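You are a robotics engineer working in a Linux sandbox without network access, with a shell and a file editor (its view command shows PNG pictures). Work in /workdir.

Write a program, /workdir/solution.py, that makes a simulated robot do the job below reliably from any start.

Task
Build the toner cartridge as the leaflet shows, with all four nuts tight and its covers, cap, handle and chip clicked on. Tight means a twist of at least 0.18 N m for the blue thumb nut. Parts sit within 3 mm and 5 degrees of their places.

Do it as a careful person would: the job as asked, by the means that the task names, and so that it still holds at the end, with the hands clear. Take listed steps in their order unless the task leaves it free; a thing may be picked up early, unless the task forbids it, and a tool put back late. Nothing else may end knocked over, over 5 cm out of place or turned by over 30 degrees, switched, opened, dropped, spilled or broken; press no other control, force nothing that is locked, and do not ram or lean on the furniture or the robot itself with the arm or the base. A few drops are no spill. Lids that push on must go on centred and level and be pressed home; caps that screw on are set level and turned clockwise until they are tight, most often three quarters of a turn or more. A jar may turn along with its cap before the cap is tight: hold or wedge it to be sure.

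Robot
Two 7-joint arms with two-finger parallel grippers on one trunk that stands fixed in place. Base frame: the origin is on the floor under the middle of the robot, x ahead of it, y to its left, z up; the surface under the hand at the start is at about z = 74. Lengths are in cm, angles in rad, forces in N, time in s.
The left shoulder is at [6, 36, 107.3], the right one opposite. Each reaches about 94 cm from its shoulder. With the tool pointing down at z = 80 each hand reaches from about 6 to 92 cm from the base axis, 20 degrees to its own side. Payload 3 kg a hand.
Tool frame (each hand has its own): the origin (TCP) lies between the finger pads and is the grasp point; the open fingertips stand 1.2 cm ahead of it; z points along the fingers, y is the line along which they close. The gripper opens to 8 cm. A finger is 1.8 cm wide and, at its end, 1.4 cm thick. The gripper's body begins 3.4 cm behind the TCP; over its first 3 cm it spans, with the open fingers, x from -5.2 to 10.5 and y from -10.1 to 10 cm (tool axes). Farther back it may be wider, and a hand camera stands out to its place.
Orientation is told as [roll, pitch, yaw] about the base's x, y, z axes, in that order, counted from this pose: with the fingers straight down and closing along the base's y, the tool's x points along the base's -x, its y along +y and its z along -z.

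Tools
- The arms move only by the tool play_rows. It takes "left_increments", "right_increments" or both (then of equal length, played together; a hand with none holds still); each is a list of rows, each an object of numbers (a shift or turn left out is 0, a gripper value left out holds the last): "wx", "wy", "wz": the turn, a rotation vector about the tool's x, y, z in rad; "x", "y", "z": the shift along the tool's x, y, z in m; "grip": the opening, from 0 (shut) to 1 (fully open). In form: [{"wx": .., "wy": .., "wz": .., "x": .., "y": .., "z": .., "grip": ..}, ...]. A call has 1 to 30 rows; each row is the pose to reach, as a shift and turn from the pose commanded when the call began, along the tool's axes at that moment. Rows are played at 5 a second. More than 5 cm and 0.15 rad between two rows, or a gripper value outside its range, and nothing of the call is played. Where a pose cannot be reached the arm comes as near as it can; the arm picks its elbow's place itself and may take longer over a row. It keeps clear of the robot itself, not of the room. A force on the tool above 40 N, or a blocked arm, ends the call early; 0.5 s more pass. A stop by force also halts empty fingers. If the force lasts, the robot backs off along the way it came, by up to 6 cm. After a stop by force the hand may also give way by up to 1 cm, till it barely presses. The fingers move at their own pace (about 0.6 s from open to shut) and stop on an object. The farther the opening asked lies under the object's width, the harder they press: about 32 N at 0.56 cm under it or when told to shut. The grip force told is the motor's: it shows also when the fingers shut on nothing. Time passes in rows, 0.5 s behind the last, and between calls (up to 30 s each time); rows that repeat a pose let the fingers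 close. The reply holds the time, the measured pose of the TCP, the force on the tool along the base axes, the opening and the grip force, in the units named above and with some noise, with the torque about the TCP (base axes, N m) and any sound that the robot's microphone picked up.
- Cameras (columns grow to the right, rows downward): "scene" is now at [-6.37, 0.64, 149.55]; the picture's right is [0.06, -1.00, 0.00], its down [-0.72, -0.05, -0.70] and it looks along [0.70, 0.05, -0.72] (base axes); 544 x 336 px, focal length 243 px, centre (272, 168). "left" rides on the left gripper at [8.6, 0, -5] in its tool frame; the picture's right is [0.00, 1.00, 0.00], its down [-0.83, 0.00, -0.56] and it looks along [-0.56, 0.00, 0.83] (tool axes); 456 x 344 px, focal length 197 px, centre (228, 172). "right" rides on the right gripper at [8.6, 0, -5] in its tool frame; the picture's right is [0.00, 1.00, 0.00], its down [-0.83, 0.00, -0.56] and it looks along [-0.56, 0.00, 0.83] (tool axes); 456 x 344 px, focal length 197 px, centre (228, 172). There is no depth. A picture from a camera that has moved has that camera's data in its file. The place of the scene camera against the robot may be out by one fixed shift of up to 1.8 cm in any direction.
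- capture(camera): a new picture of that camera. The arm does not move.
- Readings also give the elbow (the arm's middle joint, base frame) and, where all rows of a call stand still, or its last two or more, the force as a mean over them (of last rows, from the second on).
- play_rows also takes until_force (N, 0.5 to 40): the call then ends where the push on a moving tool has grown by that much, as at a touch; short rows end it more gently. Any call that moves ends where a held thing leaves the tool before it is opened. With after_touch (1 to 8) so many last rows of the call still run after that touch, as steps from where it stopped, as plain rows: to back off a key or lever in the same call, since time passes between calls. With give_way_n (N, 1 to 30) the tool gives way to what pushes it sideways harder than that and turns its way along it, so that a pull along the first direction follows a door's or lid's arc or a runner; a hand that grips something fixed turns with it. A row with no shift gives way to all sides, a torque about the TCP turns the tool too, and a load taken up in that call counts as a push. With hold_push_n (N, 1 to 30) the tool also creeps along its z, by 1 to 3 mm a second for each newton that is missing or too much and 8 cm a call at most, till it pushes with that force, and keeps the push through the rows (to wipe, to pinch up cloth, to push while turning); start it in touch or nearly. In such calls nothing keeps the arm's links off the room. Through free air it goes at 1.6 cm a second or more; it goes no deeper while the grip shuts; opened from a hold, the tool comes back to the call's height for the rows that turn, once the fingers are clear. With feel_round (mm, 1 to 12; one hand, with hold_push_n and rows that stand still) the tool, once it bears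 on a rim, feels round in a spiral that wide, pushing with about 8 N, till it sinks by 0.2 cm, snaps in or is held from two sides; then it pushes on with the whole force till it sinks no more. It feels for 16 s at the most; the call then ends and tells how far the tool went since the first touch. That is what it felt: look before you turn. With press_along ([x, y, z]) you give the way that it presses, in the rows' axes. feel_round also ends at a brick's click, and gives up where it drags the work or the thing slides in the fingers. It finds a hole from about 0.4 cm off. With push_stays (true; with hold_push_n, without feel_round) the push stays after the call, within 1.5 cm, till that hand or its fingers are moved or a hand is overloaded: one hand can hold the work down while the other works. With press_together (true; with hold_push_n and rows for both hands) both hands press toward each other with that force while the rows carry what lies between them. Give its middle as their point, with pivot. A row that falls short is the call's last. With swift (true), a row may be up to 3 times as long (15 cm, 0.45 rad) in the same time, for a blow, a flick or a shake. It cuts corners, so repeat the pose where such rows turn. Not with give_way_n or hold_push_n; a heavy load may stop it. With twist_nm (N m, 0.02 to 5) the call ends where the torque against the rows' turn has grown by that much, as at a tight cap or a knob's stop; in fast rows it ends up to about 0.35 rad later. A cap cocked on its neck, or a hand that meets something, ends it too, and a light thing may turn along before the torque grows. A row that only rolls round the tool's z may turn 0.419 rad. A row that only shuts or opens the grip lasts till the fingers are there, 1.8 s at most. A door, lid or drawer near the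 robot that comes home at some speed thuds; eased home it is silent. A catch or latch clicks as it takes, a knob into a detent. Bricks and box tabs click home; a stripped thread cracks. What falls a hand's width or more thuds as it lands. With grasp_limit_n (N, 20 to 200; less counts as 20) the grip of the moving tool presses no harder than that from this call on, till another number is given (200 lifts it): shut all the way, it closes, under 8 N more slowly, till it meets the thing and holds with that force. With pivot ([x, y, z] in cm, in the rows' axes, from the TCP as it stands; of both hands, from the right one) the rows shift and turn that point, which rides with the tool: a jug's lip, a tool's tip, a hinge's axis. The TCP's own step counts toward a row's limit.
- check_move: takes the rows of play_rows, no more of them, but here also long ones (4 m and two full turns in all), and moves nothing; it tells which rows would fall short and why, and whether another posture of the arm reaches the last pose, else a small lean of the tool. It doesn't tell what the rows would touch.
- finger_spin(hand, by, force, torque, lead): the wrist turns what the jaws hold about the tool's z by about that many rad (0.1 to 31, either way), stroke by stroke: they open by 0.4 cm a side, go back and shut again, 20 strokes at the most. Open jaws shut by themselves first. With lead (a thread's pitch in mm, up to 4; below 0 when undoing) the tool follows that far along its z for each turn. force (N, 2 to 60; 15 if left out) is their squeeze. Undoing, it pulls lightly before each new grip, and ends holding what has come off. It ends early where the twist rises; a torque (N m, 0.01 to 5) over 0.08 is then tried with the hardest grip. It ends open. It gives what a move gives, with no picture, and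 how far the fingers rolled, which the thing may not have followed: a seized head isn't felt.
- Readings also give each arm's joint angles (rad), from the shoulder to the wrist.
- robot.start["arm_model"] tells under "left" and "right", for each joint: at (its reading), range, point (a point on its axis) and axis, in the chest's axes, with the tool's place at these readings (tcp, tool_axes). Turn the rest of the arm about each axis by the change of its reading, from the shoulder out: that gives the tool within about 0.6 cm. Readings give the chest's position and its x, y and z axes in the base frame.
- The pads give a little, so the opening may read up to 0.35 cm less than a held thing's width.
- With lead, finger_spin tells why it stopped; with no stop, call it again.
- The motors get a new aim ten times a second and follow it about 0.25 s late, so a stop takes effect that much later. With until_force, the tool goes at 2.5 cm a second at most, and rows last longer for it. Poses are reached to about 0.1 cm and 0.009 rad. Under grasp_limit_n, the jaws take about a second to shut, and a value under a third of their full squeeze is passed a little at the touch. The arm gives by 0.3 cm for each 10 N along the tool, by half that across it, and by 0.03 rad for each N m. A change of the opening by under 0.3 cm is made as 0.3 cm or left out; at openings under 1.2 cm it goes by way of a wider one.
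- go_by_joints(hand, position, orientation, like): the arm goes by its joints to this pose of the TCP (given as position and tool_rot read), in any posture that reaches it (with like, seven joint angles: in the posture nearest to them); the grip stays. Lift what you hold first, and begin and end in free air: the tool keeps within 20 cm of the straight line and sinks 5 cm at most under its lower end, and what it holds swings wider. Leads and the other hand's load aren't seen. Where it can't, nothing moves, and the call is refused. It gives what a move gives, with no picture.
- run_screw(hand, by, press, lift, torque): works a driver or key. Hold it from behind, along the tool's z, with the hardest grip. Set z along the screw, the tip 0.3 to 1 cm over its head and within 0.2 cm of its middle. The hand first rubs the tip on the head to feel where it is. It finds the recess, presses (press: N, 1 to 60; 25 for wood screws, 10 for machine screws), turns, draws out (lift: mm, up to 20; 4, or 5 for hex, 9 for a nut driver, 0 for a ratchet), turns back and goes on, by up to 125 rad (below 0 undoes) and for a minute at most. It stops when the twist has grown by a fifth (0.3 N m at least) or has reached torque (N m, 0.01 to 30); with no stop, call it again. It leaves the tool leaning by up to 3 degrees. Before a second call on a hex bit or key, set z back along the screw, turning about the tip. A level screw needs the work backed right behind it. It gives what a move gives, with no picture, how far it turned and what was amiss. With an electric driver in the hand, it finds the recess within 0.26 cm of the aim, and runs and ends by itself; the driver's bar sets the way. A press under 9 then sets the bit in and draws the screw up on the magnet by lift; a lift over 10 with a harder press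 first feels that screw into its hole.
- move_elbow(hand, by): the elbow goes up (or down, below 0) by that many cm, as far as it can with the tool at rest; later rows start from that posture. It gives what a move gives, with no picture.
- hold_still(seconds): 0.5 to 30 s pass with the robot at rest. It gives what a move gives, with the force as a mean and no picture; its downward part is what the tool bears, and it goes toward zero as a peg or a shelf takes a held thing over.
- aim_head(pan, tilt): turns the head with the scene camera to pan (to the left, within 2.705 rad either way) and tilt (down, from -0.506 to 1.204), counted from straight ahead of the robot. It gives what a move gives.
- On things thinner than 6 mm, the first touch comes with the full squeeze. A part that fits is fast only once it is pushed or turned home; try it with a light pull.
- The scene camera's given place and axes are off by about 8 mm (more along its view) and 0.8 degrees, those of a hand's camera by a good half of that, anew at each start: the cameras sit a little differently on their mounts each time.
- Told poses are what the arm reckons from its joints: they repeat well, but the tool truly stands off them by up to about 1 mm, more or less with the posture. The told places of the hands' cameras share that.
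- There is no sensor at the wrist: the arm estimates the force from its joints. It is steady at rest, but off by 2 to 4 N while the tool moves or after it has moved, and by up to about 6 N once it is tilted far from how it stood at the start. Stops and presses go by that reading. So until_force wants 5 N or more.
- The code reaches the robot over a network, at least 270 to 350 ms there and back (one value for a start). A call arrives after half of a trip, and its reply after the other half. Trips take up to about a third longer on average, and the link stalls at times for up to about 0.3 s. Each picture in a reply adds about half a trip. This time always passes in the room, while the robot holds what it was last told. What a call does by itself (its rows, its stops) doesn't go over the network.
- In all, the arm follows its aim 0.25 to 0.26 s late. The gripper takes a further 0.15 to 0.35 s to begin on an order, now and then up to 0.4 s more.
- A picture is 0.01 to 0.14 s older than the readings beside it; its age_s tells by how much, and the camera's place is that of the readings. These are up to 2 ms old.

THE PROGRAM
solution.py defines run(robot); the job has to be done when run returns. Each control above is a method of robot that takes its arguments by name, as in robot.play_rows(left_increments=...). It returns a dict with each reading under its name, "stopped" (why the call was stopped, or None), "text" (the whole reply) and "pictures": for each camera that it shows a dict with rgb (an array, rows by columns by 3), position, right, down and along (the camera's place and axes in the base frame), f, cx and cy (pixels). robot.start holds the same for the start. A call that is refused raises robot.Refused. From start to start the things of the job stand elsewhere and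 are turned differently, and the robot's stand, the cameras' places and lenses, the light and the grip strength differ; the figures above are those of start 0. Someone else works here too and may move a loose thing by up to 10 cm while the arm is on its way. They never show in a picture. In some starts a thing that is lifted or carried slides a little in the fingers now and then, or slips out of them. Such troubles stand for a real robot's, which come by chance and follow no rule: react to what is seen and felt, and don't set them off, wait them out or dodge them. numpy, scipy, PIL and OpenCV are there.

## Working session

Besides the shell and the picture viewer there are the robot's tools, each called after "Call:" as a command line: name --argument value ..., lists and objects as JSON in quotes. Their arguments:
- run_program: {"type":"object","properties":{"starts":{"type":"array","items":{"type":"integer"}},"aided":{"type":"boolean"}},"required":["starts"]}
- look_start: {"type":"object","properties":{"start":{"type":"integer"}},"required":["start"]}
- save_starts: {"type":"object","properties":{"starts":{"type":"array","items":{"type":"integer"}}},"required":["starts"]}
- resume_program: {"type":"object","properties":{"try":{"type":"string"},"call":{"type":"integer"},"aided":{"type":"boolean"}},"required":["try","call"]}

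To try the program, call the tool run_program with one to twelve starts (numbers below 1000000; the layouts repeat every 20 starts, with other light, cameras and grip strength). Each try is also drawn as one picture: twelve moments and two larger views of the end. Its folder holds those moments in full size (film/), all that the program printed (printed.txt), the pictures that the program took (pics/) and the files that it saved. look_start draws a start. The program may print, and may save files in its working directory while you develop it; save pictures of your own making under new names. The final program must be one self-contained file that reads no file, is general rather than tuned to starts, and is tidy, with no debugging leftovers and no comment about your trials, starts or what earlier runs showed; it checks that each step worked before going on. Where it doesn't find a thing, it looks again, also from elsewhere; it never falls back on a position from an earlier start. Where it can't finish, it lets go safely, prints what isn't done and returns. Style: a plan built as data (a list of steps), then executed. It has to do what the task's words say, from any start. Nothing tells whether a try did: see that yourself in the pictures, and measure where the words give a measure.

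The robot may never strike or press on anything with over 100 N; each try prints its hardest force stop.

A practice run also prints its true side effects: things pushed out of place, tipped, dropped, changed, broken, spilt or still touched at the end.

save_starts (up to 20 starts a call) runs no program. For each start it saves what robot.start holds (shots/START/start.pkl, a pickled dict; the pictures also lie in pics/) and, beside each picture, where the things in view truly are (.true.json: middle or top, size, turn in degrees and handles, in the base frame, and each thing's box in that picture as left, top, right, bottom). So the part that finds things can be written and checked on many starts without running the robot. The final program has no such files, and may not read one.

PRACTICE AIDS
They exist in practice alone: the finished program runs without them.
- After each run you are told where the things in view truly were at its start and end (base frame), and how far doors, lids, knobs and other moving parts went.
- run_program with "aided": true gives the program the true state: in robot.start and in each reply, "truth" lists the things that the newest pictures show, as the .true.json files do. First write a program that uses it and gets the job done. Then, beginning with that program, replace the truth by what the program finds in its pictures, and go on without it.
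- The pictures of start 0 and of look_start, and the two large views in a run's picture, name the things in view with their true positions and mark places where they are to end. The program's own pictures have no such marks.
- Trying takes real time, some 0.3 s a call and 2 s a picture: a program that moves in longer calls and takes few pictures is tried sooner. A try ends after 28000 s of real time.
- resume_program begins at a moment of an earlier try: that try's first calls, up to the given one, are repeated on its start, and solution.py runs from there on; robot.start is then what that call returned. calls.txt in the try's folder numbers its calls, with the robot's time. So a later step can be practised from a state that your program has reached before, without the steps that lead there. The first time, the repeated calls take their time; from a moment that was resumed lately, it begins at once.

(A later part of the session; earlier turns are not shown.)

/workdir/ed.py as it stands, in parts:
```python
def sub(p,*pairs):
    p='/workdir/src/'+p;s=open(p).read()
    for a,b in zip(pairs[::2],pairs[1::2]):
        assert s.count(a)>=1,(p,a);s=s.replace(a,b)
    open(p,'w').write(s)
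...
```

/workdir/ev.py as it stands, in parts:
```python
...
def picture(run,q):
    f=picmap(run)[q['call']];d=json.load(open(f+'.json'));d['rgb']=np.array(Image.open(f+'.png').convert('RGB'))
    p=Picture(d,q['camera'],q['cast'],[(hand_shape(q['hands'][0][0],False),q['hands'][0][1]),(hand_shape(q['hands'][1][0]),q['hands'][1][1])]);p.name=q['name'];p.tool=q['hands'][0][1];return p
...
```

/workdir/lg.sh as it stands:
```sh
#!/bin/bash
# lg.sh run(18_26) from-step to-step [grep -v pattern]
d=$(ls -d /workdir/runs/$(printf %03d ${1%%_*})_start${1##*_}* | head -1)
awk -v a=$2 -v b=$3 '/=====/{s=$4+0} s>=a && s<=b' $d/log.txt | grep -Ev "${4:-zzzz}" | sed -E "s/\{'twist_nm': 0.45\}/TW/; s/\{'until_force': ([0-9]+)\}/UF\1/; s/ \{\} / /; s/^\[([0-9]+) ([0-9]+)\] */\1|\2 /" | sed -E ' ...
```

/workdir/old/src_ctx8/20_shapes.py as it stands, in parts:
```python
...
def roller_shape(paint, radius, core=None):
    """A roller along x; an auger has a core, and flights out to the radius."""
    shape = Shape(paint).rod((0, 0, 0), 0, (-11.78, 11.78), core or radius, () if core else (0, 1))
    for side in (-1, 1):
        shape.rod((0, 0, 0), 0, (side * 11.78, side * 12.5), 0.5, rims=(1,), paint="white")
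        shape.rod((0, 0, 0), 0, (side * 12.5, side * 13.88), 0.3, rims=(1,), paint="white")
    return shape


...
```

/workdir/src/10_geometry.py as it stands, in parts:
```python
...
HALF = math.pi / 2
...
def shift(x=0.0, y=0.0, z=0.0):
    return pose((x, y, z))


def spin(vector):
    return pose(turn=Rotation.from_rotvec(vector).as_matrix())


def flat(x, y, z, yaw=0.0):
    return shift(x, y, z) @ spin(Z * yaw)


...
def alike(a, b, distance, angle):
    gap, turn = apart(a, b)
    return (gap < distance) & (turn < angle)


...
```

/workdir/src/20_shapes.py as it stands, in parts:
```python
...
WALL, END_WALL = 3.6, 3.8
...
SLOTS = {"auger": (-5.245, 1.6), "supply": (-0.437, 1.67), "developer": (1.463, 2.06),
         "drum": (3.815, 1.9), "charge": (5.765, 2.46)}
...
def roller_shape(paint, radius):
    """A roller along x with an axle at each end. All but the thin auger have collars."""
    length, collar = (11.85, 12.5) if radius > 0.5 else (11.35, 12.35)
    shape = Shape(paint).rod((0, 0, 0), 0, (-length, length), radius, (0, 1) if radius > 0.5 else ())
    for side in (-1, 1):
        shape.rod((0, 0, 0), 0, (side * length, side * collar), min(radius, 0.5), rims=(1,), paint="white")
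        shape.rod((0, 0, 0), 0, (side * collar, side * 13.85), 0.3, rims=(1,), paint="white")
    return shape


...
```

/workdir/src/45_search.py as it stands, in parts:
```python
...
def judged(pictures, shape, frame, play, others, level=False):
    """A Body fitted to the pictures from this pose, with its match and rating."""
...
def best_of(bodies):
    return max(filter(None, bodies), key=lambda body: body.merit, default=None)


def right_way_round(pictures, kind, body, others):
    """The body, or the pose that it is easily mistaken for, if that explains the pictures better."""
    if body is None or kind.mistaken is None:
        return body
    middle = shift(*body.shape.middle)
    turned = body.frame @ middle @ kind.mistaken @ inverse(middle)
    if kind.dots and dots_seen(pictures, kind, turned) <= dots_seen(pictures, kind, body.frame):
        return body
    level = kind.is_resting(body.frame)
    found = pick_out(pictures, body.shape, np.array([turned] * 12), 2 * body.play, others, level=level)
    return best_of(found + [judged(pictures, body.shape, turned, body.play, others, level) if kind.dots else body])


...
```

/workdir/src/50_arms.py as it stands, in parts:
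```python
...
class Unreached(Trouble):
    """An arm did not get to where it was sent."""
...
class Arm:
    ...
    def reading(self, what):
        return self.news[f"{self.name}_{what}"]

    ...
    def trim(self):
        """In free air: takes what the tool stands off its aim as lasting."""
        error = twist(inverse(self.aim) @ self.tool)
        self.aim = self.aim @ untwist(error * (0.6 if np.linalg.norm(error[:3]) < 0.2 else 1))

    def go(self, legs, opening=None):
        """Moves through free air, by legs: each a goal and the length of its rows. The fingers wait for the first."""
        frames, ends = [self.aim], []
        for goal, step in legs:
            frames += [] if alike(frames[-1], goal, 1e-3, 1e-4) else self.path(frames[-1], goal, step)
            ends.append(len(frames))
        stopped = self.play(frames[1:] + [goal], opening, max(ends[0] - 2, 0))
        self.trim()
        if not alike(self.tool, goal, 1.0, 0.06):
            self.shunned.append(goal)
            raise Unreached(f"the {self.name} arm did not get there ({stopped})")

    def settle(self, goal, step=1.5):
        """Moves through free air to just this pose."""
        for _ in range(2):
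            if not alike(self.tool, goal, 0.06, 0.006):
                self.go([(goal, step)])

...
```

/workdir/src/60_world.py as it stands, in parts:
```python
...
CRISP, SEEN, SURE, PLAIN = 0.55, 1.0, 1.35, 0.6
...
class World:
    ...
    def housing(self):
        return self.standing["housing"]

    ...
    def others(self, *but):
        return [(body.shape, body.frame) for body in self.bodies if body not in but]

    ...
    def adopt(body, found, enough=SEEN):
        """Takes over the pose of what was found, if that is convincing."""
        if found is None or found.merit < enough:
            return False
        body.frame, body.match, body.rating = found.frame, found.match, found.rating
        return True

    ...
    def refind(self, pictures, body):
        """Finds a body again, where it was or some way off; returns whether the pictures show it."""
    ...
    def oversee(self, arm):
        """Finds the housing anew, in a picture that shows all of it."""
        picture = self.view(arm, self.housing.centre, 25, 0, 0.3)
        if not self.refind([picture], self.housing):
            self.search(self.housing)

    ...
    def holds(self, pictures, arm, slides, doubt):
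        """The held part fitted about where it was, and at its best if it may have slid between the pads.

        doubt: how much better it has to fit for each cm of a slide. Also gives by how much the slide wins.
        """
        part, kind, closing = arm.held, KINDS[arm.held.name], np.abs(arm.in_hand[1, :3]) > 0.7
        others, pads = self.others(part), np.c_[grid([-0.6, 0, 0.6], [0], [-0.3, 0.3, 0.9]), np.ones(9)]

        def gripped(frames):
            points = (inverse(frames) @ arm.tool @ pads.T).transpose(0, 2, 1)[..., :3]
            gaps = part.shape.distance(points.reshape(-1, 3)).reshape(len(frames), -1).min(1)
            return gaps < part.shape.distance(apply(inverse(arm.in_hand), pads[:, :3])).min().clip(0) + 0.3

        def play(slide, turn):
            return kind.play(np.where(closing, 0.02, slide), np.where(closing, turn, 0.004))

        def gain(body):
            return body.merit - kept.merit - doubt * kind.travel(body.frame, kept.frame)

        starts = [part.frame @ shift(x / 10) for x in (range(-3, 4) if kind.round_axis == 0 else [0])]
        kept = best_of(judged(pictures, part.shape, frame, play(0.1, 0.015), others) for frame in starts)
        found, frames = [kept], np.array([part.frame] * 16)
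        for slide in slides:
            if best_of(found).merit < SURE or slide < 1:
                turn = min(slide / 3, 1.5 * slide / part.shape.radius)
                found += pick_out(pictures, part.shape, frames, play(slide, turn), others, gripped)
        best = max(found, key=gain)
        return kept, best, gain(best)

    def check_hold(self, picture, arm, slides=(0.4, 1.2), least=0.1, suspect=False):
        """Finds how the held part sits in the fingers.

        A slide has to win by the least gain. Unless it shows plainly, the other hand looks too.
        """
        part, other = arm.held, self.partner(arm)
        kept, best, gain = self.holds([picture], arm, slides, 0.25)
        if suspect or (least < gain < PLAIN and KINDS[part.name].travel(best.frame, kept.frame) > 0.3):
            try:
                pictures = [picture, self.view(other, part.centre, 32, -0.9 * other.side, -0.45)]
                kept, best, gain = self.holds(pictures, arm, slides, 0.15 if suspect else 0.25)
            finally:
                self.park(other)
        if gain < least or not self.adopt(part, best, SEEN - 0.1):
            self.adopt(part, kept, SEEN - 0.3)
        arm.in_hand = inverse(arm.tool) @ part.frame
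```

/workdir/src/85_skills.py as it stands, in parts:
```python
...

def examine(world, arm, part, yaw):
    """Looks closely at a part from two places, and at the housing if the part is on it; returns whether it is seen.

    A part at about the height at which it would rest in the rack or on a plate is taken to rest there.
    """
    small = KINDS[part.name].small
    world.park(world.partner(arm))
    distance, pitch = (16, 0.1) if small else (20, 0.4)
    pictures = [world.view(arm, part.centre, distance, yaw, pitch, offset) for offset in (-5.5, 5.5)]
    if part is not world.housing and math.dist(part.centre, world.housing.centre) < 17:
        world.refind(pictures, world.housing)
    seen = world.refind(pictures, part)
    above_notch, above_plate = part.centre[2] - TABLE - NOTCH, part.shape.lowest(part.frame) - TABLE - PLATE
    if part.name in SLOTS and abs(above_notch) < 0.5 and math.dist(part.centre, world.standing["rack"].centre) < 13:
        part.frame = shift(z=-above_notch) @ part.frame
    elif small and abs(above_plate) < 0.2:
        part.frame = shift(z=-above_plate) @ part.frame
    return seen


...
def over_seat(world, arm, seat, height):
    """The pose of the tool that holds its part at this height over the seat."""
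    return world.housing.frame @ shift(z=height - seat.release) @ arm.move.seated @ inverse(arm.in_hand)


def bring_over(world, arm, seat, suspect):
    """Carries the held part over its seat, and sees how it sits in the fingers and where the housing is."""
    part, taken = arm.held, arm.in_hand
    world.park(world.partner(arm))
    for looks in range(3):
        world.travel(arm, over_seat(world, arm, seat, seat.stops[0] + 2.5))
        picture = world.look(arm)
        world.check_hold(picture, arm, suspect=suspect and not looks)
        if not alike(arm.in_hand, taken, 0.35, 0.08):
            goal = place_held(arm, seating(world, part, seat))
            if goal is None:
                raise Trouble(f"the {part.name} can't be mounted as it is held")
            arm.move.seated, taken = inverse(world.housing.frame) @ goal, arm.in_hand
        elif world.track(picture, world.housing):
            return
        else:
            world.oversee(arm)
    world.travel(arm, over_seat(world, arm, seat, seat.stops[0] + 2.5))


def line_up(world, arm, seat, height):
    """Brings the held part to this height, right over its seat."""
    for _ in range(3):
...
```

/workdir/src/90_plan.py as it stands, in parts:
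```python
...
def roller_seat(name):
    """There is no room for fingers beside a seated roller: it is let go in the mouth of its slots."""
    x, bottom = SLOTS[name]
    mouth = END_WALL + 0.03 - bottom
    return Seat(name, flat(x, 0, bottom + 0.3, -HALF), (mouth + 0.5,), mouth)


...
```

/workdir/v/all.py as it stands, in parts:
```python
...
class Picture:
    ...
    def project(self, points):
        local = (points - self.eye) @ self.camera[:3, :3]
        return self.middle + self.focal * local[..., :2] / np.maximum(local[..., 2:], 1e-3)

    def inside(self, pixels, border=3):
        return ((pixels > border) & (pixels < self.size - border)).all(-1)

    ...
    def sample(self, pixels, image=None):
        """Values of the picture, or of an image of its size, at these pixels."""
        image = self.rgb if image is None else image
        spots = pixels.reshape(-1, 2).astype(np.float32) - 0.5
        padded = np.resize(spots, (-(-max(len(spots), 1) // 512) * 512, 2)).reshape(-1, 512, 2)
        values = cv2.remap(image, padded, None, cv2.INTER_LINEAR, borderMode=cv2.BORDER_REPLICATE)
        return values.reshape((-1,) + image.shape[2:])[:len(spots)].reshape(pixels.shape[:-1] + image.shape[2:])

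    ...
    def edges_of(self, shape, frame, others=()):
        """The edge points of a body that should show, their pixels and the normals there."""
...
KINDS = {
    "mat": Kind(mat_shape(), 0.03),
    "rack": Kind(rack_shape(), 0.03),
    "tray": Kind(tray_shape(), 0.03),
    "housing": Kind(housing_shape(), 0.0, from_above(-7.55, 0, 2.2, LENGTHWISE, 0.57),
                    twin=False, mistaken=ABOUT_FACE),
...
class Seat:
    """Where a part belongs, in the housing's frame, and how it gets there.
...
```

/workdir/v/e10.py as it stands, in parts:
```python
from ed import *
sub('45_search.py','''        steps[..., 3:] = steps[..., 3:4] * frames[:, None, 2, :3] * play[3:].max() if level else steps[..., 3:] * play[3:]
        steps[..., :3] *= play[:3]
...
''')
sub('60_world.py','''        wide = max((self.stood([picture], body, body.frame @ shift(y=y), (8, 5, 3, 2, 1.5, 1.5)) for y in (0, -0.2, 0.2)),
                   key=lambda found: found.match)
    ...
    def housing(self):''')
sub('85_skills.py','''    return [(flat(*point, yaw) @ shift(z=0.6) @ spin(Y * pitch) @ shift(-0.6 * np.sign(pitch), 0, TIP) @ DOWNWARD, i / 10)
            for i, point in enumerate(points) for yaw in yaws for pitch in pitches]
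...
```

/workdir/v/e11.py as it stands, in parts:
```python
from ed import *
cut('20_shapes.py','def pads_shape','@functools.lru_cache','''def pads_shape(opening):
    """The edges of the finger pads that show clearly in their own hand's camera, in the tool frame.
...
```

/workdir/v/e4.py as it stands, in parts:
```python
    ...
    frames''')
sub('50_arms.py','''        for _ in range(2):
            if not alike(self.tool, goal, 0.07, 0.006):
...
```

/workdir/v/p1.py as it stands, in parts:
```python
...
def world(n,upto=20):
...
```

```bash
cd /workdir && python3 - <<'E'
from ed import *
sub('20_shapes.py','(11.85, 12.5) if radius > 0.5 else (11.35, 12.35)','(11.88, 12.53) if radius > 0.5 else (11.35, 12.42)','side * 13.85)','side * 13.88)')
sub('45_search.py','''def right_way_round(''','''def slid_along(picture, body):
    """By how much a long body has to slide along its x for its near end to lie on the edges in a close picture."""
    axis, slides = body.frame[:3, 0], np.arange(-0.6, 0.61, 0.02)
    points, pixels, normals = picture.edges_of(body.shape, body.frame)
    pace = picture.project(points + 0.1 * axis) - pixels
    across = np.abs((pace * normals).sum(1)) > np.maximum(0.7 * np.linalg.norm(pace, axis=1), 1)
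    if across.sum() < 4:
        return 0.0
    spots, image = picture.project(points[across] + slides[:, None, None] * axis), np.sqrt(picture.rgb + 10)
    steps = picture.sample(spots + normals[across], image) - picture.sample(spots - normals[across], image)
    merits = ndimage.gaussian_filter1d((np.linalg.norm(steps, axis=-1) ** 0.5 * picture.inside(spots)).mean(1), 1)
    return slides[merits.argmax()] if merits.max() > 1.5 * np.median(merits) else 0.0


def right_way_round(''')
sub('60_world.py','''        starts = [part.frame @ shift(x / 10) for x in (range(-3, 4) if kind.round_axis == 0 else [0])]
        kept = best_of(judged(pictures, part.shape, frame, play(0.1, 0.015), others) for frame in starts)
''','''        kept = judged(pictures, part.shape, part.frame, play(0.1, 0.015), others)
''','''            self.adopt(part, kept, SEEN - 0.3)
''','''            self.adopt(part, kept, SEEN - 0.3)
        if part.name in SLOTS:
            part.frame = part.frame @ shift(slid_along(picture, part))
''')
sub('50_arms.py','''        self.trim()
        if not alike(self.tool, goal, 1.0, 0.06):
''','''        self.trim()
        if np.linalg.norm(self.reading("ft_force")) > 13:
            self.aim = self.tool
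            raise Unreached(f"the {self.name} hand met something on its way")
        if not alike(self.tool, goal, 1.0, 0.06):
''')
sub('85_skills.py','''def examine(world, arm, part, yaw):''','''def in_slots(name):
    """The pose of a roller that is home in its slots, in the housing's frame."""
    x, bottom = SLOTS[name]
    return flat(x, 0, bottom + 0.3, -HALF)


def lie_in_slots(world, pictures, part):
    """The likeliest way for a roller to lie in its slots: home, or with either collar up on an end wall."""
    home, play = in_slots(part.name), KINDS[part.name].play(0.1, 0.005)
    rise = END_WALL + 0.15 - home[2, 3]
    frames = [home @ shift(0.25 * end, 0, abs(end) * rise / 2) @ spin(-Y * end * rise / 26) for end in (-1, 0, 1)]
    return best_of(judged(pictures, part.shape, world.housing.frame @ f, play, world.others(part)) for f in frames)


def examine(world, arm, part, yaw):''',
'''    seen = world.refind(pictures, part)
''','''    seen = world.refind(pictures, part)
    if part.name in SLOTS and alike(part.frame, world.housing.frame @ in_slots(part.name), 2.5, 2 * math.pi):
        seen |= world.adopt(part, lie_in_slots(world, pictures, part), part.merit - 0.15 if seen else SEEN - 0.05)
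''',
'''            world.oversee(arm)
            return False
    return True
''','''            world.oversee(arm)
            return False
    if part.name in SLOTS:
        arm.settle(over_seat(world, arm, seat, seat.release))
    return True
''')
sub('90_plan.py','''    x, bottom = SLOTS[name]
    mouth = END_WALL + 0.03 - bottom
    return Seat(name, flat(x, 0, bottom + 0.3, -HALF), (mouth + 0.5,), mouth)
''','''    mouth = END_WALL + 0.03 - SLOTS[name][1]
    return Seat(name, in_slots(name), (mouth + 0.5,), mouth)
''')
E
sed -n 88,100p src/10_geometry.py; python3 build.py; W=170 ./lg.sh 32_69 19 22 | head -150
```

```text
def apart(a, b):
    """Distance and angle between two poses."""
    trace = (a[..., :3, :3] * b[..., :3, :3]).sum((-2, -1))
    return np.linalg.norm(a[..., :3, 3] - b[..., :3, 3], axis=-1), np.arccos(np.clip((trace - 1) / 2, -1, 1))


def alike(a, b, distance, angle):
    gap, turn = apart(a, b)
    return (gap < distance) & (turn < angle)


2301 lines
715|1486 ===== 19 click on the drum guard (wall 4001 cpu 160)
715|1486 route right seat=True c2.55 w5.94 lean[.4,.4] tool[71.49,-27.32,77.36] to[81.37,3.98,77.57] 
721|1499 refind #263 guard True 0.91/1.29 d[.01,-.05,-.02][0,0,-.001] at[71.49,-27.32,76.39] err[-.01,-.02,-.11] 
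721|1499 examine True [32.82,2.04,1.53] 
721|1499 route right seat=True c2.60 w5.94 lean[.4,.4] tool[71.49,-27.37,77.34] to[81.37,3.98,77.57] 
724|1505 . r UF8 at [71.49,-27.38,77.3] F [.1,.5,-.5] M [-.04,-.16,.14] op 7.28 0.1   
725|1507 take op 5.95 f 35.8 
727|1512 hold #264 guard  0.82/0.88 d[0,.1,.09][.001,0,.002] at[81.49,3.96,81.76] err[.09,-.04,-.04] 
727|1512 track #265 housing True 0.61/0.19 d[.22,-.24,.11][.001,.004,-.002] at[75.61,3.63,77.02] err[.2,-.07,.01] 
729|1515 hold #266 guard  0.77/0.89 d[0,0,.0][.001,0,.0] at[81.61,3.68,79.3] err[.11,-.02,0] 
729|1515 track #267 housing True 0.67/0.08 d[.01,.05,-.02][0,.002,-.001] at[75.63,3.69,77.0] slant0.01 err[.22,-.01,-.01] 
732|1520 . r UF7 at [81.55,3.86,80.01] F [-.4,-.5,1.6] M [.16,-.12,-.02] op 5.95 35.9 STOP r3 force  
733|1522 . r {HP8,} at [81.53,3.91,79.98] F [-.1,-.5,7.6] M [-.05,-.24,.02] op 5.95 36.3   
734|1540 . r {HP8,,'feel_round': 4} at [81.16,4.11,79.51] F [1.1,-2.2,6.4] M [.28,-.12,.08] op 5.95 36.2   
735|1540 hold #268 guard  0.77/0.73 d[0,-.01,.01][.007,-.001,.001] at[81.28,4.12,78.69] err[.08,-.08,-.01] 
735|1540 put_on True rel[-.35,-.34,.2] 
736|1542 . r at [81.17,4.12,79.5] F [-3.1,-2.4,13.4] M [.13,.09,.09] op 5.95 36.3   
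737|1543 . r at [81.18,4.12,79.5] F [.7,-2.5,13.7] M [.11,.1,.18] op 5.95 35.9   
738|1544 . r at [81.19,4.12,79.49] F [-5.7,-4.9,20.4] M [.07,.24,.22] op 5.95 35.8   
739|1545 . r at [81.21,4.14,79.5] F [-7.2,-6.3,22.7] M [-.18,0,.06] op 5.95 35.6   
740|1547 . r at [81.22,4.13,79.42] F [-7.2,-6.8,25.9] M [-.09,.25,.13] op 5.95 35.9  snap 
741|1548 . r at [81.22,4.14,79.42] F [-5.2,-7.0,28.4] M [-.11,.32,.13] op 5.95 36.0   
742|1549 . r at [81.23,4.14,79.42] F [2.0,0,7.9] M [.04,-.03,.15] op 5.95 36.1   
742|1549 push True 
748|1558 refind #269 housing True 0.70/0.69 d[-.24,.43,.03][.001,-.007,-.006] at[75.37,4.11,77.03] err[.06,.02,.02] 
748|1558 refind #270 guard True 0.85/1.22 d[-.37,-.34,.12][.005,-.001,-.007] at[81.28,4.13,78.61] err[-.02,-.07,.01] 
748|1558 examine True [.08,.05,0] cpu1.7
748|1558 ===== 20 click on the chip (wall 4197 cpu 164)
748|1558 route left seat=False c2.79 w2.58 lean[.16,.13] tool[57.14,18.26,75.91] to[64.53,31.04,75.52] 
753|1569 refind #271 chip True 0.84/1.15 d[.01,-.09,-.02][-.058,.004,-.001] at[57.01,18.21,74.96] slant2.01 err 
753|1569 examine True [11.33,1.54,2.16] 
753|1569 route left seat=False c2.56 w2.58 lean[.17,.13] tool[57.14,18.32,75.95] to[69.49,25.68,75.52] 
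757|1577 . l UF8 at [57.14,18.38,75.9] F [1.3,.7,.4] M [0,.17,-.02] op 4.0 0.0   
758|1578 take op 2.54 f 36.4 
760|1581 holds  n1 gain 0.06 kept 1.47 best 1.58 d[0,.04,-.06][-.07,0,0] 
760|1581 hold #272 chip  0.74/0.73 d[0,.03,0][0,.0,0] at[68.82,25.89,77.31] slant1.84 err 
762|1585 . l UF7 at [68.87,25.85,76.36] F [2.2,.3,.5] M [-.15,.27,.05] op 2.54 36.5   
764|1588 set_down None 
764|1588 route left seat=False c3.83 w2.58 lean[.26,.91] tool[68.57,25.95,76.14] to[63.96,30.8,74.81] 
768|1592 refind #273 chip True 0.79/0.95 d[.03,.07,-.06][0,-.025,0] at[68.88,25.86,75.1] slant1.57 err 
768|1592 examine True [12.37,1.11,1.59] 
768|1592 route left seat=False c3.92 w2.58 lean[.26,.91] tool[68.63,25.93,76.11] to[64.06,31.19,74.81] 
772|1601 . l UF8 at [68.6,25.85,76.11] F [.9,-.6,.9] M [.04,.18,-.09] op 4.0 0.1   
773|1602 take op 2.54 f 36.3 
775|1607 hold #274 chip  0.82/0.67 d[-.01,.06,.02][-.001,0,0] at[63.79,31.13,77.56] slant0.40 err 
777|1610 . l UF7 at [64.45,31.32,76.2] F [3.6,.3,2.9] M [-.01,.3,-.11] op 2.54 36.5   
779|1614 set_down None 
779|1614 route left seat=True c1.25 w2.58 lean[0,.0] tool[63.49,30.78,76.42] to[67.35,13.58,75.81] 
783|1618 refind #275 chip True 0.78/0.74 d[-.01,.41,-.1][0,0,.004] at[64.19,31.19,75.32] err 
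783|1618 examine True [17.89,.93,.52] 
783|1618 route left seat=True c1.31 w2.58 lean[0,.0] tool[63.85,30.99,76.32] to[67.35,13.58,75.81] 
786|1625 . l UF8 at [63.87,30.92,76.36] F [.9,.1,1.1] M [.08,.16,-.03] op 4.0 0.1   
787|1627 take op 2.54 f 36.2 
789|1630 holds  n1 gain 0.05 kept 1.49 best 1.62 d[.02,.04,-.09][.13,-.01,0] 
789|1630 hold #276 chip  0.74/0.75 d[.01,.01,.01][.002,.001,0] at[67.38,13.53,80.0] err 
789|1630 track #277 housing True 0.70/0.38 d[-.03,.11,-.01][-.001,-.002,.003] at[75.33,4.23,77.02] err[.02,.13,.01] 
791|1633 hold #278 chip  0.70/0.70 d[.01,.01,-.01][.005,0,0] at[67.29,13.63,77.36] err 
791|1633 track #279 housing True 0.72/0.20 d[-.13,-.06,.12][-.002,-.004,-.005] at[75.19,4.18,77.13] slant0.01 err[-.12,.08,.12] 
794|1638 . l UF7 at [66.83,13.64,77.81] F [-.7,.7,4.9] M [.06,-.08,.08] op 2.54 36.4   
795|1640 . l {HP8,} at [66.83,13.64,77.76] F [-1.9,1.1,8.0] M [.06,-.07,.08] op 2.54 35.7   
795|1640 put_on True rel[.01,.03,.48] cpu1.7
796|1641 . l at [66.86,13.64,77.65] F [-2.6,1.7,9.6] M [.06,-.07,.08] op 2.54 35.9   
797|1643 . l at [66.85,13.64,77.54] F [-3.9,2.4,12.2] M [.06,-.06,.09] op 2.54 36.7   
798|1644 . l at [66.86,13.63,77.26] F [-4.2,2.5,11.1] M [-.01,-.04,.04] op 2.54 36.0  snap 
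799|1645 . l at [66.86,13.63,77.26] F [-6.7,3.5,16.6] M [0,.0,.05] op 2.54 36.2   
800|1646 . l at [66.86,13.63,77.26] F [-2.2,1.7,6.6] M [-.03,-.05,.05] op 2.54 36.0   
800|1646 push True 
806|1654 refind #280 housing True 0.69/1.06 d[.07,.08,-.12][.003,.005,.003] at[75.28,4.24,77.02] err[-.03,.14,.01] 
806|1654 refind #281 chip True 0.72/0.82 d[0,-.01,.05][-.007,.001,0] at[67.19,13.66,76.32] err 
806|1654 examine True [.07,.09,0] cpu2.0
806|1654 ===== 21 click on the handle (wall 4365 cpu 173)
806|1654 route left seat=False c3.30 w7.16 lean[.52,.85] tool[53.99,5.1,76.34] to[57.32,12.24,74.85] 
810|1662 refind #282 handle True 0.77/0.93 d[.12,-.05,.05][-.004,0,3.142] at[54.4,5.02,75.32] slant1.57 err 
810|1662 examine True [16.41,3.97,1.63] 
810|1662 route left seat=False c2.95 w7.16 lean[.52,.85] tool[54.0,5.23,76.43] to[57.32,11.96,74.85] 
812|1669 . l UF8 at [53.97,5.23,76.41] F [-.7,-.3,-.1] M [-.1,-.19,-.02] op 8.0 0.0   
813|1671 take op 7.16 f 35.4 
815|1675 holds  n1 gain 0.12 kept 1.48 best 1.70 d[-.01,.19,-.17][.06,.01,.01] 
815|1675 hold #283 handle  0.64/0.84 d[0,.02,-.02][-.004,0,-.001] at[57.12,12.11,78.16] slant0.21 err 
817|1679 . l UF7 at [57.86,11.57,76.84] F [2.9,-.5,-.2] M [0,.41,.28] op 7.16 36.3   
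819|1682 set_down None 
819|1682 route left seat=True c0.58 w7.16 lean[0,.0] tool[57.01,12.05,76.86] to[70.79,4.2,78.07] 
823|1687 refind #284 handle True 0.71/1.09 d[.08,-.35,-.23][0,0,-.003] at[57.35,11.95,75.83] err 
823|1687 examine True [15.51,3.37,.54] 
823|1687 route left seat=True c0.61 w7.16 lean[0,.0] tool[57.35,11.95,76.76] to[70.79,4.2,78.07] 
825|1693 . l UF8 at [57.37,11.92,76.69] F [1.4,.1,.1] M [.06,.16,.16] op 7.75 0.0   
826|1695 take op 7.16 f 36.0 
828|1697 hold #285 handle  0.67/0.66 d[-.01,-.08,-.01][.007,0,.0] at[70.64,4.2,82.95] slant0.01 err 
828|1697 track #286 housing True 0.67/0.78 d[-.02,-.05,-.03][.001,-.001,-.001] at[75.26,4.19,77.0] err[-.05,.09,-.01] 
830|1700 hold #287 handle  0.55/0.71 d[0,-.02,-.01][-.001,0,0] at[70.75,4.11,80.41] err 
830|1700 track #288 housing True 0.71/0.60 d[.01,.02,-.02][0,0,-.001] at[75.26,4.22,76.98] err[-.05,.12,-.03] 
832|1705 . l UF7 at [70.89,4.19,80.26] F [1.9,.3,-.1] M [.06,.17,.16] op 7.16 35.8 STOP r4 force  
832|1705 put_on True rel[-.01,.03,.21] cpu2.3
833|1706 . l at [70.88,4.17,80.25] F [-.3,.5,3.6] M [.16,.09,.23] op 7.16 35.8   
834|1708 . l at [70.89,4.16,80.24] F [-2.4,1.7,9.3] M [.19,.13,.25] op 7.16 35.8   
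835|1709 . l at [70.89,4.16,80.24] F [-2.4,.4,12.5] M [.19,.18,.29] op 7.16 36.6   
836|1710 . l at [70.9,4.15,80.23] F [-4.7,1.6,18.2] M [.23,.23,.34] op 7.16 36.1   
837|1712 . l at [70.91,4.15,80.22] F [-6.3,2.5,22.2] M [.23,.24,.36] op 7.16 36.0   
838|1713 . l at [70.89,4.14,80.15] F [-9.2,4.0,26.4] M [.18,.27,.33] op 7.16 35.6  snap 
839|1714 . l at [70.89,4.14,80.15] F [-9.6,4.6,30.0] M [.21,.32,.3] op 7.16 36.3   
840|1715 . l at [70.9,4.14,80.15] F [.6,-.2,0] M [.05,.03,.3] op 7.16 36.2   
840|1715 push True 
846|1723 refind #289 housing False 0.71/0.60 d[0,.0,0] at[75.26,4.22,76.98] err[-.05,.12,-.03] 
846|1723 refind #290 handle True 0.66/1.08 d[-.04,.17,-.11][-.004,-.002,-.011] at[70.95,4.22,79.17] err 
846|1723 examine True [.18,.1,.01] cpu2.0
846|1723 ===== 22 click on the cap (wall 4496 cpu 182)
846|1723 route left seat=True c1.14 w2.58 lean[0,.0] tool[56.37,-9.42,76.18] to[70.84,-4.62,78.0] 
850|1730 refind #291 cap True 0.84/1.33 d[-.07,.11,.03][0,0,.503] at[56.44,-9.31,75.2] err[.04,.09,-.1] 
850|1730 examine True [15.14,3.3,0] 
850|1730 route left seat=True c0.93 w2.58 lean[0,.0] tool[56.44,-9.31,76.29] to[70.84,-4.62,78.0] 
853|1737 . l UF8 at [56.5,-9.27,76.29] F [2.3,-.4,.3] M [.1,.29,-.06] op 3.97 0.1   
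856|1741 take TROUBLE the fingers did not close on the cap
856|1741 route left seat=True c0.92 w2.58 lean[0,.0] tool[56.44,-9.31,76.29] to[70.84,-4.62,78.0] 
860|1745 refind #292 cap True 0.86/1.43 d[.67,5.96,-.12][0,.0,-.289] at[60.71,-5.1,75.17] err[.11,.1,-.13] 
860|1745 examine True [10.13,3.3,0] 
860|1745 route left seat=True c0.93 w2.58 lean[0,.0] tool[60.71,-5.1,76.29] to[70.84,-4.62,78.0] 
864|1750 refind #293 cap True 0.84/1.35 d[-.05,-.12,-.02][0,0,.379] at[60.58,-5.13,75.27] err[-.02,.07,-.03] 
864|1750 examine True [10.26,3.3,0] 
864|1750 route left seat=True c0.92 w2.58 lean[0,.0] tool[60.58,-5.13,76.29] to[70.84,-4.62,78.0] 
866|1755 . l UF8 at [60.61,-5.09,76.28] F [1.6,-.8,-.3] M [.06,.16,-.01] op 4.0 0.0   
867|1757 take op 2.48 f 35.4 
869|1759 hold #294 cap  0.74/0.87 d[.01,-.03,.01][-.001,0,.0] at[70.9,-4.55,82.33] slant0.01 err[0,.05,-.07] 
869|1759 track #295 housing True 0.69/0.48 d[.11,.01,.08][.001,0,0] at[75.37,4.22,77.37] slant0.01 err[.06,.12,.04] 
872|1765 hold #296 cap  0.68/0.89 d[0,.02,-.02][-.002,0,.0] at[70.89,-4.65,79.73] slant0.01 err[-.01,.05,-.17] 
872|1765 track #297 housing True 0.68/0.37 d[-.09,.01,-.04][-.003,.002,.001] at[75.29,4.23,77.33] err[-.02,.13,.01] 
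874|1769 . l UF7 at [70.89,-4.6,79.82] F [-.3,-.5,.5] M [0,-.07,.1] op 2.48 36.1   
874|1769 put_on True rel[.01,.01,.13] cpu1.7
875|1770 . l at [70.91,-4.62,79.78] F [-1.7,.5,5.8] M [.04,-.05,.11] op 2.48 36.0   
876|1772 . l at [70.92,-4.63,79.77] F [-2.2,-.3,8.9] M [.01,-.03,.11] op 2.48 36.3   
877|1773 . l at [70.9,-4.65,79.68] F [-3.5,0,11.3] M [.14,.04,.08] op 2.48 36.1  snap 
878|1774 . l at [70.9,-4.65,79.67] F [-4.3,1.1,15.6] M [.09,.12,.05] op 2.48 35.5   
879|1776 . l at [70.9,-4.66,79.68] F [.7,-1.0,.7] M [.11,.03,.09] op 2.48 36.4   
879|1776 push True 
885|1783 refind #298 housing True 0.66/0.86 d[.02,-.02,-.02][.001,0,.001] at[75.31,4.21,77.32] err[0,.11,-.01] 
885|1783 refind #299 cap True 0.75/1.48 d[.02,-.04,.01][-.001,.003,.028] at[70.89,-4.65,78.65] err[-.01,.05,-.15] 
885|1783 examine True [.01,.03,0] cpu1.9
```

```bash
cd /workdir && for r in 60 63 69 75; do echo "--- $r"; W=150 ./lg.sh 32_$r 15 18 "track|UF|stance|HP|hold_push" | grep -v "TW at.*op 2.5.* $" | cut -c1-170; done | head -120
```

```text
--- 60
345|583 ===== 15 tighten nut 1 (wall 1005 cpu 87)
349|594 . l UF7 at [73.59,21.5,80.01] F [.3,.6,.2] M [-.18,.24,.04] op 0.0 34.4 STOP r6 force  
350|596 hold_down None 
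355|607 . r UF8 at [70.29,2.07,80.07] F [-.2,0,.5] M [0,.1,.24] op 3.78 0.1   
357|617 . r TW at [70.31,2.1,80.09] F [-.4,-.1,0] M [-.04,-.1,.03] op 2.46 45.1   
359|633 . r TW at [70.29,2.09,80.08] F [1.1,-.5,.9] M [-.01,-.02,.05] op 2.47 45.3   
360|641 . r TW at [70.33,2.07,80.06] F [.9,.1,.9] M [-.07,.1,.08] op 2.44 45.1   
362|656 . r TW at [70.35,2.11,80.07] F [.6,-.8,.4] M [-.04,-.06,.11] op 2.44 45.0   
363|664 . r TW at [70.33,2.06,80.09] F [.3,.6,.8] M [-.05,-.05,-.02] op 2.44 44.2   
364|668 . r TW at [70.28,2.06,80.05] F [.2,.5,.2] M [.06,-.12,-.32] op 2.44 45.3 STOP r11 torque
368|685 . r {'hand': 'right','by': 6,'force': 60,'torque': 0.25,'lead': 1.0} at [70.36,2.05,80.16] F [-.3,-.6,.7] M [.06,-.03,.02] op 3.83 0.1 the twi
368|685 screw_down True 
371|688 height_on_stud 0.13999999999999999 
371|688 ===== 16 tighten nut 2 (wall 1440 cpu 89)
376|702 . r UF8 at [70.53,-5.08,80.61] F [-.3,-.1,.7] M [-.02,-.07,.17] op 3.83 0.0   
380|713 . r TW at [70.48,-5.05,80.63] F [.6,-.5,.6] M [-.05,.03,.02] op 2.47 44.9   
382|729 . r TW at [70.49,-5.02,80.63] F [.5,.3,.4] M [-.03,.07,-.05] op 2.44 44.5   
384|744 . r TW at [70.5,-5.05,80.64] F [-.9,.3,-.3] M [-.13,-.16,.06] op 2.47 44.4   
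385|752 . r TW at [70.49,-5.01,80.57] F [.7,-.5,0] M [0,-.08,.07] op 2.44 45.1   
387|763 . r TW at [70.42,-5.0,80.56] F [0,1.6,.6] M [-.16,.28,-.07] op 2.44 44.7 STOP r12 torque
391|780 . r {'hand': 'right','by': 6,'force': 60,'torque': 0.25,'lead': 1.0} at [70.4,-5.04,80.7] F [.4,.9,.4] M [-.11,.02,.03] op 3.83 0.1 the twist 
391|780 screw_down True 
394|783 height_on_stud 0.0 
394|783 ===== 17 tighten nut 3 (wall 1942 cpu 91)
400|799 . r UF7 at [74.87,-4.6,80.04] F [-1.3,-.6,0] M [.11,-.23,.09] op 0.0 30.7 STOP r6 force  
401|801 hold_down None 
406|810 . l UF8 at [69.58,14.48,80.16] F [-.2,.3,.3] M [-.06,-.04,.12] op 3.8 0.0   
409|827 . l TW at [69.56,14.47,80.15] F [1.8,0,.4] M [.06,.2,-.03] op 2.47 44.8   
410|835 . l TW at [69.59,14.46,80.09] F [.4,1.2,.5] M [-.08,.16,-.08] op 2.44 45.0   
412|852 . l TW at [69.64,14.47,80.14] F [1.6,.2,.7] M [-.02,.4,.07] op 2.44 44.9   
413|860 . l TW at [69.57,14.47,80.1] F [1.8,.1,-.4] M [-.05,.19,.09] op 2.46 44.7   
415|871 . l TW at [69.62,14.42,80.07] F [0,-.1,0] M [.14,.04,-.05] op 2.46 45.3 STOP r13 torque
419|888 . l {'hand': 'left','by': 6,'force': 60,'torque': 0.25,'lead': 1.0} at [69.53,14.45,80.3] F [-.8,0,.1] M [.06,.12,.07] op 3.83 0.0 the twist a
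419|888 screw_down True 
422|892 height_on_stud 0.0 
422|892 ===== 18 tighten nut 4 (wall 2598 cpu 94)
428|908 . l UF8 at [68.86,21.56,80.62] F [.3,.3,.7] M [.02,.13,.08] op 3.83 0.1   
432|929 . l TW at [68.94,21.57,80.66] F [.5,.5,.4] M [.07,.15,.05] op 2.44 44.7   
434|945 . l TW at [68.89,21.58,80.66] F [.1,-1.0,.4] M [-.09,.06,-.09] op 2.46 45.1   
435|957 . l TW at [68.93,21.56,80.58] F [-.6,-.6,-.3] M [.01,.28,.14] op 2.44 45.7   
437|973 . l TW at [68.94,21.61,80.72] F [.9,-.4,.8] M [-.14,.18,.09] op 2.43 44.9   
438|976 . l TW at [68.88,21.48,80.69] F [-.2,1.4,.1] M [-.42,-.03,.03] op 2.41 44.7 STOP r11 torque
442|993 . l {'hand': 'left','by': 6,'force': 60,'torque': 0.25,'lead': 1.0} at [68.92,21.57,80.66] F [.4,0,-.2] M [.1,.27,.15] op 3.81 0.1 the twist a
442|993 screw_down True 
445|996 height_on_stud 0.0 
--- 63
339|597 ===== 15 tighten nut 1 (wall 1019 cpu 92)
343|608 . l UF7 at [73.58,17.88,80.06] F [1.2,1.2,.4] M [.02,.1,-.05] op 0.0 23.4 STOP r6 force  
344|610 hold_down None 
350|623 . r UF8 at [68.85,-1.27,80.2] F [-.6,.7,-1.0] M [.11,-.08,.27] op 3.76 0.0   
355|643 . r TW at [68.77,-1.34,80.13] F [.4,-.2,-.5] M [.1,-.04,-.03] op 2.44 42.8   
358|669 . r TW at [68.85,-1.36,80.19] F [3.1,1.7,-.3] M [.25,.04,-.06] op 2.44 43.3   
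360|686 . r TW at [68.82,-1.34,80.16] F [-.9,-.2,-1.8] M [.03,-.09,.02] op 2.46 42.7   
361|690 . r TW at [68.81,-1.35,80.06] F [-.2,2.1,0] M [-.39,.08,.03] op 2.44 43.4 STOP r12 torque
364|705 . r {'hand': 'right','by': 6,'force': 60,'torque': 0.25,'lead': 1.0} at [68.81,-1.36,80.35] F [.7,.3,-1.8] M [.08,.04,-.06] op 3.81 0.1 the tw
364|705 screw_down True 
367|709 height_on_stud 0.01999999999999999 
367|709 ===== 16 tighten nut 2 (wall 1491 cpu 95)
372|722 . r UF8 at [68.42,-8.49,80.54] F [.1,.3,-.7] M [.04,-.02,.23] op 3.81 0.1   
374|732 . r TW at [68.43,-8.47,80.61] F [.2,-.2,-.7] M [.25,-.28,.03] op 2.44 42.9   
376|748 . r TW at [68.42,-8.48,80.61] F [0,-1.6,-.3] M [.04,-.14,.04] op 2.46 42.9   
377|756 . r TW at [68.45,-8.45,80.56] F [-1.3,.9,-.8] M [-.05,-.17,-.16] op 2.47 42.4   
379|776 . r TW at [68.44,-8.48,80.58] F [1.0,-.1,-1.0] M [-.16,-.28,-.01] op 2.44 42.9   
380|786 . r TW at [68.44,-8.46,80.54] F [-2.1,-.5,-.4] M [-.04,-.11,.04] op 2.48 43.0   
381|790 . r TW at [68.48,-8.5,80.5] F [-1.2,-1.7,-1.2] M [.43,-.17,-.18] op 2.44 43.5 STOP r11 torque
385|807 . r {'hand': 'right','by': 6,'force': 60,'torque': 0.25,'lead': 1.0} at [68.3,-8.48,80.6] F [.3,-.1,-.8] M [.05,-.12,-.01] op 3.83 0.1 the twi
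385|807 screw_down True 
388|810 height_on_stud 0.0 
388|810 ===== 17 tighten nut 3 (wall 2022 cpu 97)
394|826 . r UF7 at [72.77,-8.42,80.03] F [-.1,.4,-.2] M [.07,-.11,.08] op 0.0 30.0 STOP r6 force  
395|829 hold_down None 
399|836 . l UF8 at [69.04,11.09,80.24] F [-.7,-.7,.1] M [.31,-.11,.01] op 3.8 0.0   
404|856 . l TW at [69.0,11.06,80.27] F [-.4,-1.2,-.1] M [.27,-.06,.09] op 2.47 43.0   
405|864 . l TW at [69.09,11.11,80.22] F [.7,2.9,0] M [.02,-.08,-.03] op 2.46 43.0   
407|880 . l TW at [69.04,11.06,80.28] F [1.1,-.5,.7] M [.16,.05,-.06] op 2.46 43.1   
408|888 . l TW at [69.01,11.03,80.27] F [.2,-1.7,-.9] M [.42,-.11,-.02] op 2.46 42.9   
410|899 . l TW at [69.07,11.04,80.17] F [.4,-2.1,-.2] M [.24,-.34,-.06] op 2.44 43.4 STOP r12 torque
413|915 . l {'hand': 'left','by': 6,'force': 60,'torque': 0.25,'lead': 1.0} at [69.12,11.08,80.16] F [-.3,-.7,-.8] M [.26,-.13,.02] op 3.83 0.0 the tw
413|915 screw_down True 
416|918 height_on_stud 0.0 
416|918 ===== 18 tighten nut 4 (wall 2662 cpu 100)
421|933 . l UF8 at [68.93,18.19,80.62] F [-.4,-.5,.8] M [.33,-.04,.21] op 3.83 0.0   
424|943 . l TW at [68.96,18.19,80.62] F [.9,-.1,.4] M [.24,-.07,0] op 2.44 43.3   
426|960 . l TW at [68.94,18.17,80.61] F [.6,-.7,0] M [.31,-.05,.05] op 2.47 42.4   
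427|968 . l TW at [68.94,18.14,80.58] F [.9,-.7,1.1] M [.33,-.1,.03] op 2.46 43.2   
429|984 . l TW at [68.93,18.15,80.68] F [-1.0,.2,1.3] M [.08,-.18,.1] op 2.44 43.4   
430|992 . l TW at [68.92,18.17,80.63] F [-1.6,.5,1.1] M [.08,-.17,-.05] op 2.47 43.0   
431|996 . l TW at [69.02,18.14,80.55] F [-.7,-.4,.3] M [.02,-.37,-.16] op 2.44 42.6 STOP r11 torque
434|1012 . l {'hand': 'left','by': 6,'force': 60,'torque': 0.25,'lead': 1.0} at [68.95,18.18,80.66] F [-.2,-.8,.9] M [.27,-.03,-.13] op 3.83 0.0 the t
434|1012 screw_down True 
437|1015 height_on_stud 0.07999999999999999 
--- 69
615|1070 ===== 15 tighten nut 1 (wall 1876 cpu 150)
619|1082 . l UF7 at [78.37,16.96,80.01] F [-.6,-.3,1.2] M [.1,-.21,.07] op 0.0 28.1 STOP r6 force  
620|1084 hold_down None 
625|1096 . r UF8 at [74.26,-2.53,80.21] F [-.6,.8,1.4] M [-.07,-.28,.09] op 3.78 0.1   
627|1105 . r TW at [74.25,-2.53,80.18] F [2.4,.3,.8] M [-.01,-.12,.1] op 2.48 36.4   
629|1121 . r TW at [74.22,-2.53,80.21] F [-.2,1.0,.3] M [.03,.02,.01] op 2.48 36.3   
630|1129 . r TW at [74.22,-2.52,80.16] F [.7,.1,.3] M [.13,-.1,-.08] op 2.48 35.7   
632|1145 . r TW at [74.22,-2.55,80.2] F [-.4,-1.1,.6] M [.23,-.1,.02] op 2.45 36.2   
633|1153 . r TW at [74.24,-2.52,80.21] F [.7,0,.6] M [.05,-.16,.09] op 2.48 35.9   
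634|1156 . r TW at [74.23,-2.51,80.15] F [4.8,2.3,1.4] M [-.1,.03,.01] op 2.45 35.8 STOP r12 torque
636|1171 . r {'hand': 'right','by': 6,'force': 60,'torque': 0.25,'lead': 1.0} at [74.13,-2.53,80.17] F [.8,-.2,-.3] M [.06,0,.11] op 3.88 0.0 the twis
636|1171 screw_down True 
639|1174 height_on_stud 0.04999999999999999 
639|1174 ===== 16 tighten nut 2 (wall 2394 cpu 153)
645|1189 . r UF8 at [74.0,-9.57,80.61] F [1.0,0,1.8] M [.09,-.02,.16] op 3.75 0.2   
650|1209 . r TW at [74.0,-9.62,80.62] F [-.1,.6,-.6] M [.09,-.07,-.01] op 2.45 35.9   
651|1216 . r TW at [74.0,-9.57,80.54] F [1.7,.5,1.1] M [-.01,-.04,-.01] op 2.48 35.6   
653|1233 . r TW at [73.99,-9.58,80.53] F [2.2,.1,1.0] M [.05,-.1,.09] op 2.45 36.0   
655|1249 . r TW at [74.05,-9.61,80.57] F [1.7,1.2,1.0] M [.14,.1,.15] op 2.48 35.2   
656|1252 . r TW at [74.03,-9.58,80.54] F [2.3,1.0,0] M [.06,-.22,-.15] op 2.48 35.7 STOP r12 torque
660|1269 . r {'hand': 'right','by': 6,'force': 60,'torque': 0.25,'lead': 1.0} at [73.93,-9.65,80.63] F [1.0,1.2,.3] M [.05,.03,-.01] op 3.88 0.0 the t
660|1269 screw_down True 
663|1273 height_on_stud 0.01999999999999999 
663|1273 ===== 17 tighten nut 3 (wall 2825 cpu 155)
669|1290 . r UF7 at [78.38,-9.29,80.05] F [.1,.6,.9] M [.06,-.09,.02] op 0.0 28.2 STOP r6 force  
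670|1292 hold_down None 
675|1301 . l UF8 at [74.03,10.04,80.28] F [1.2,-.4,.2] M [-.04,.11,-.1] op 3.81 0.1   
```

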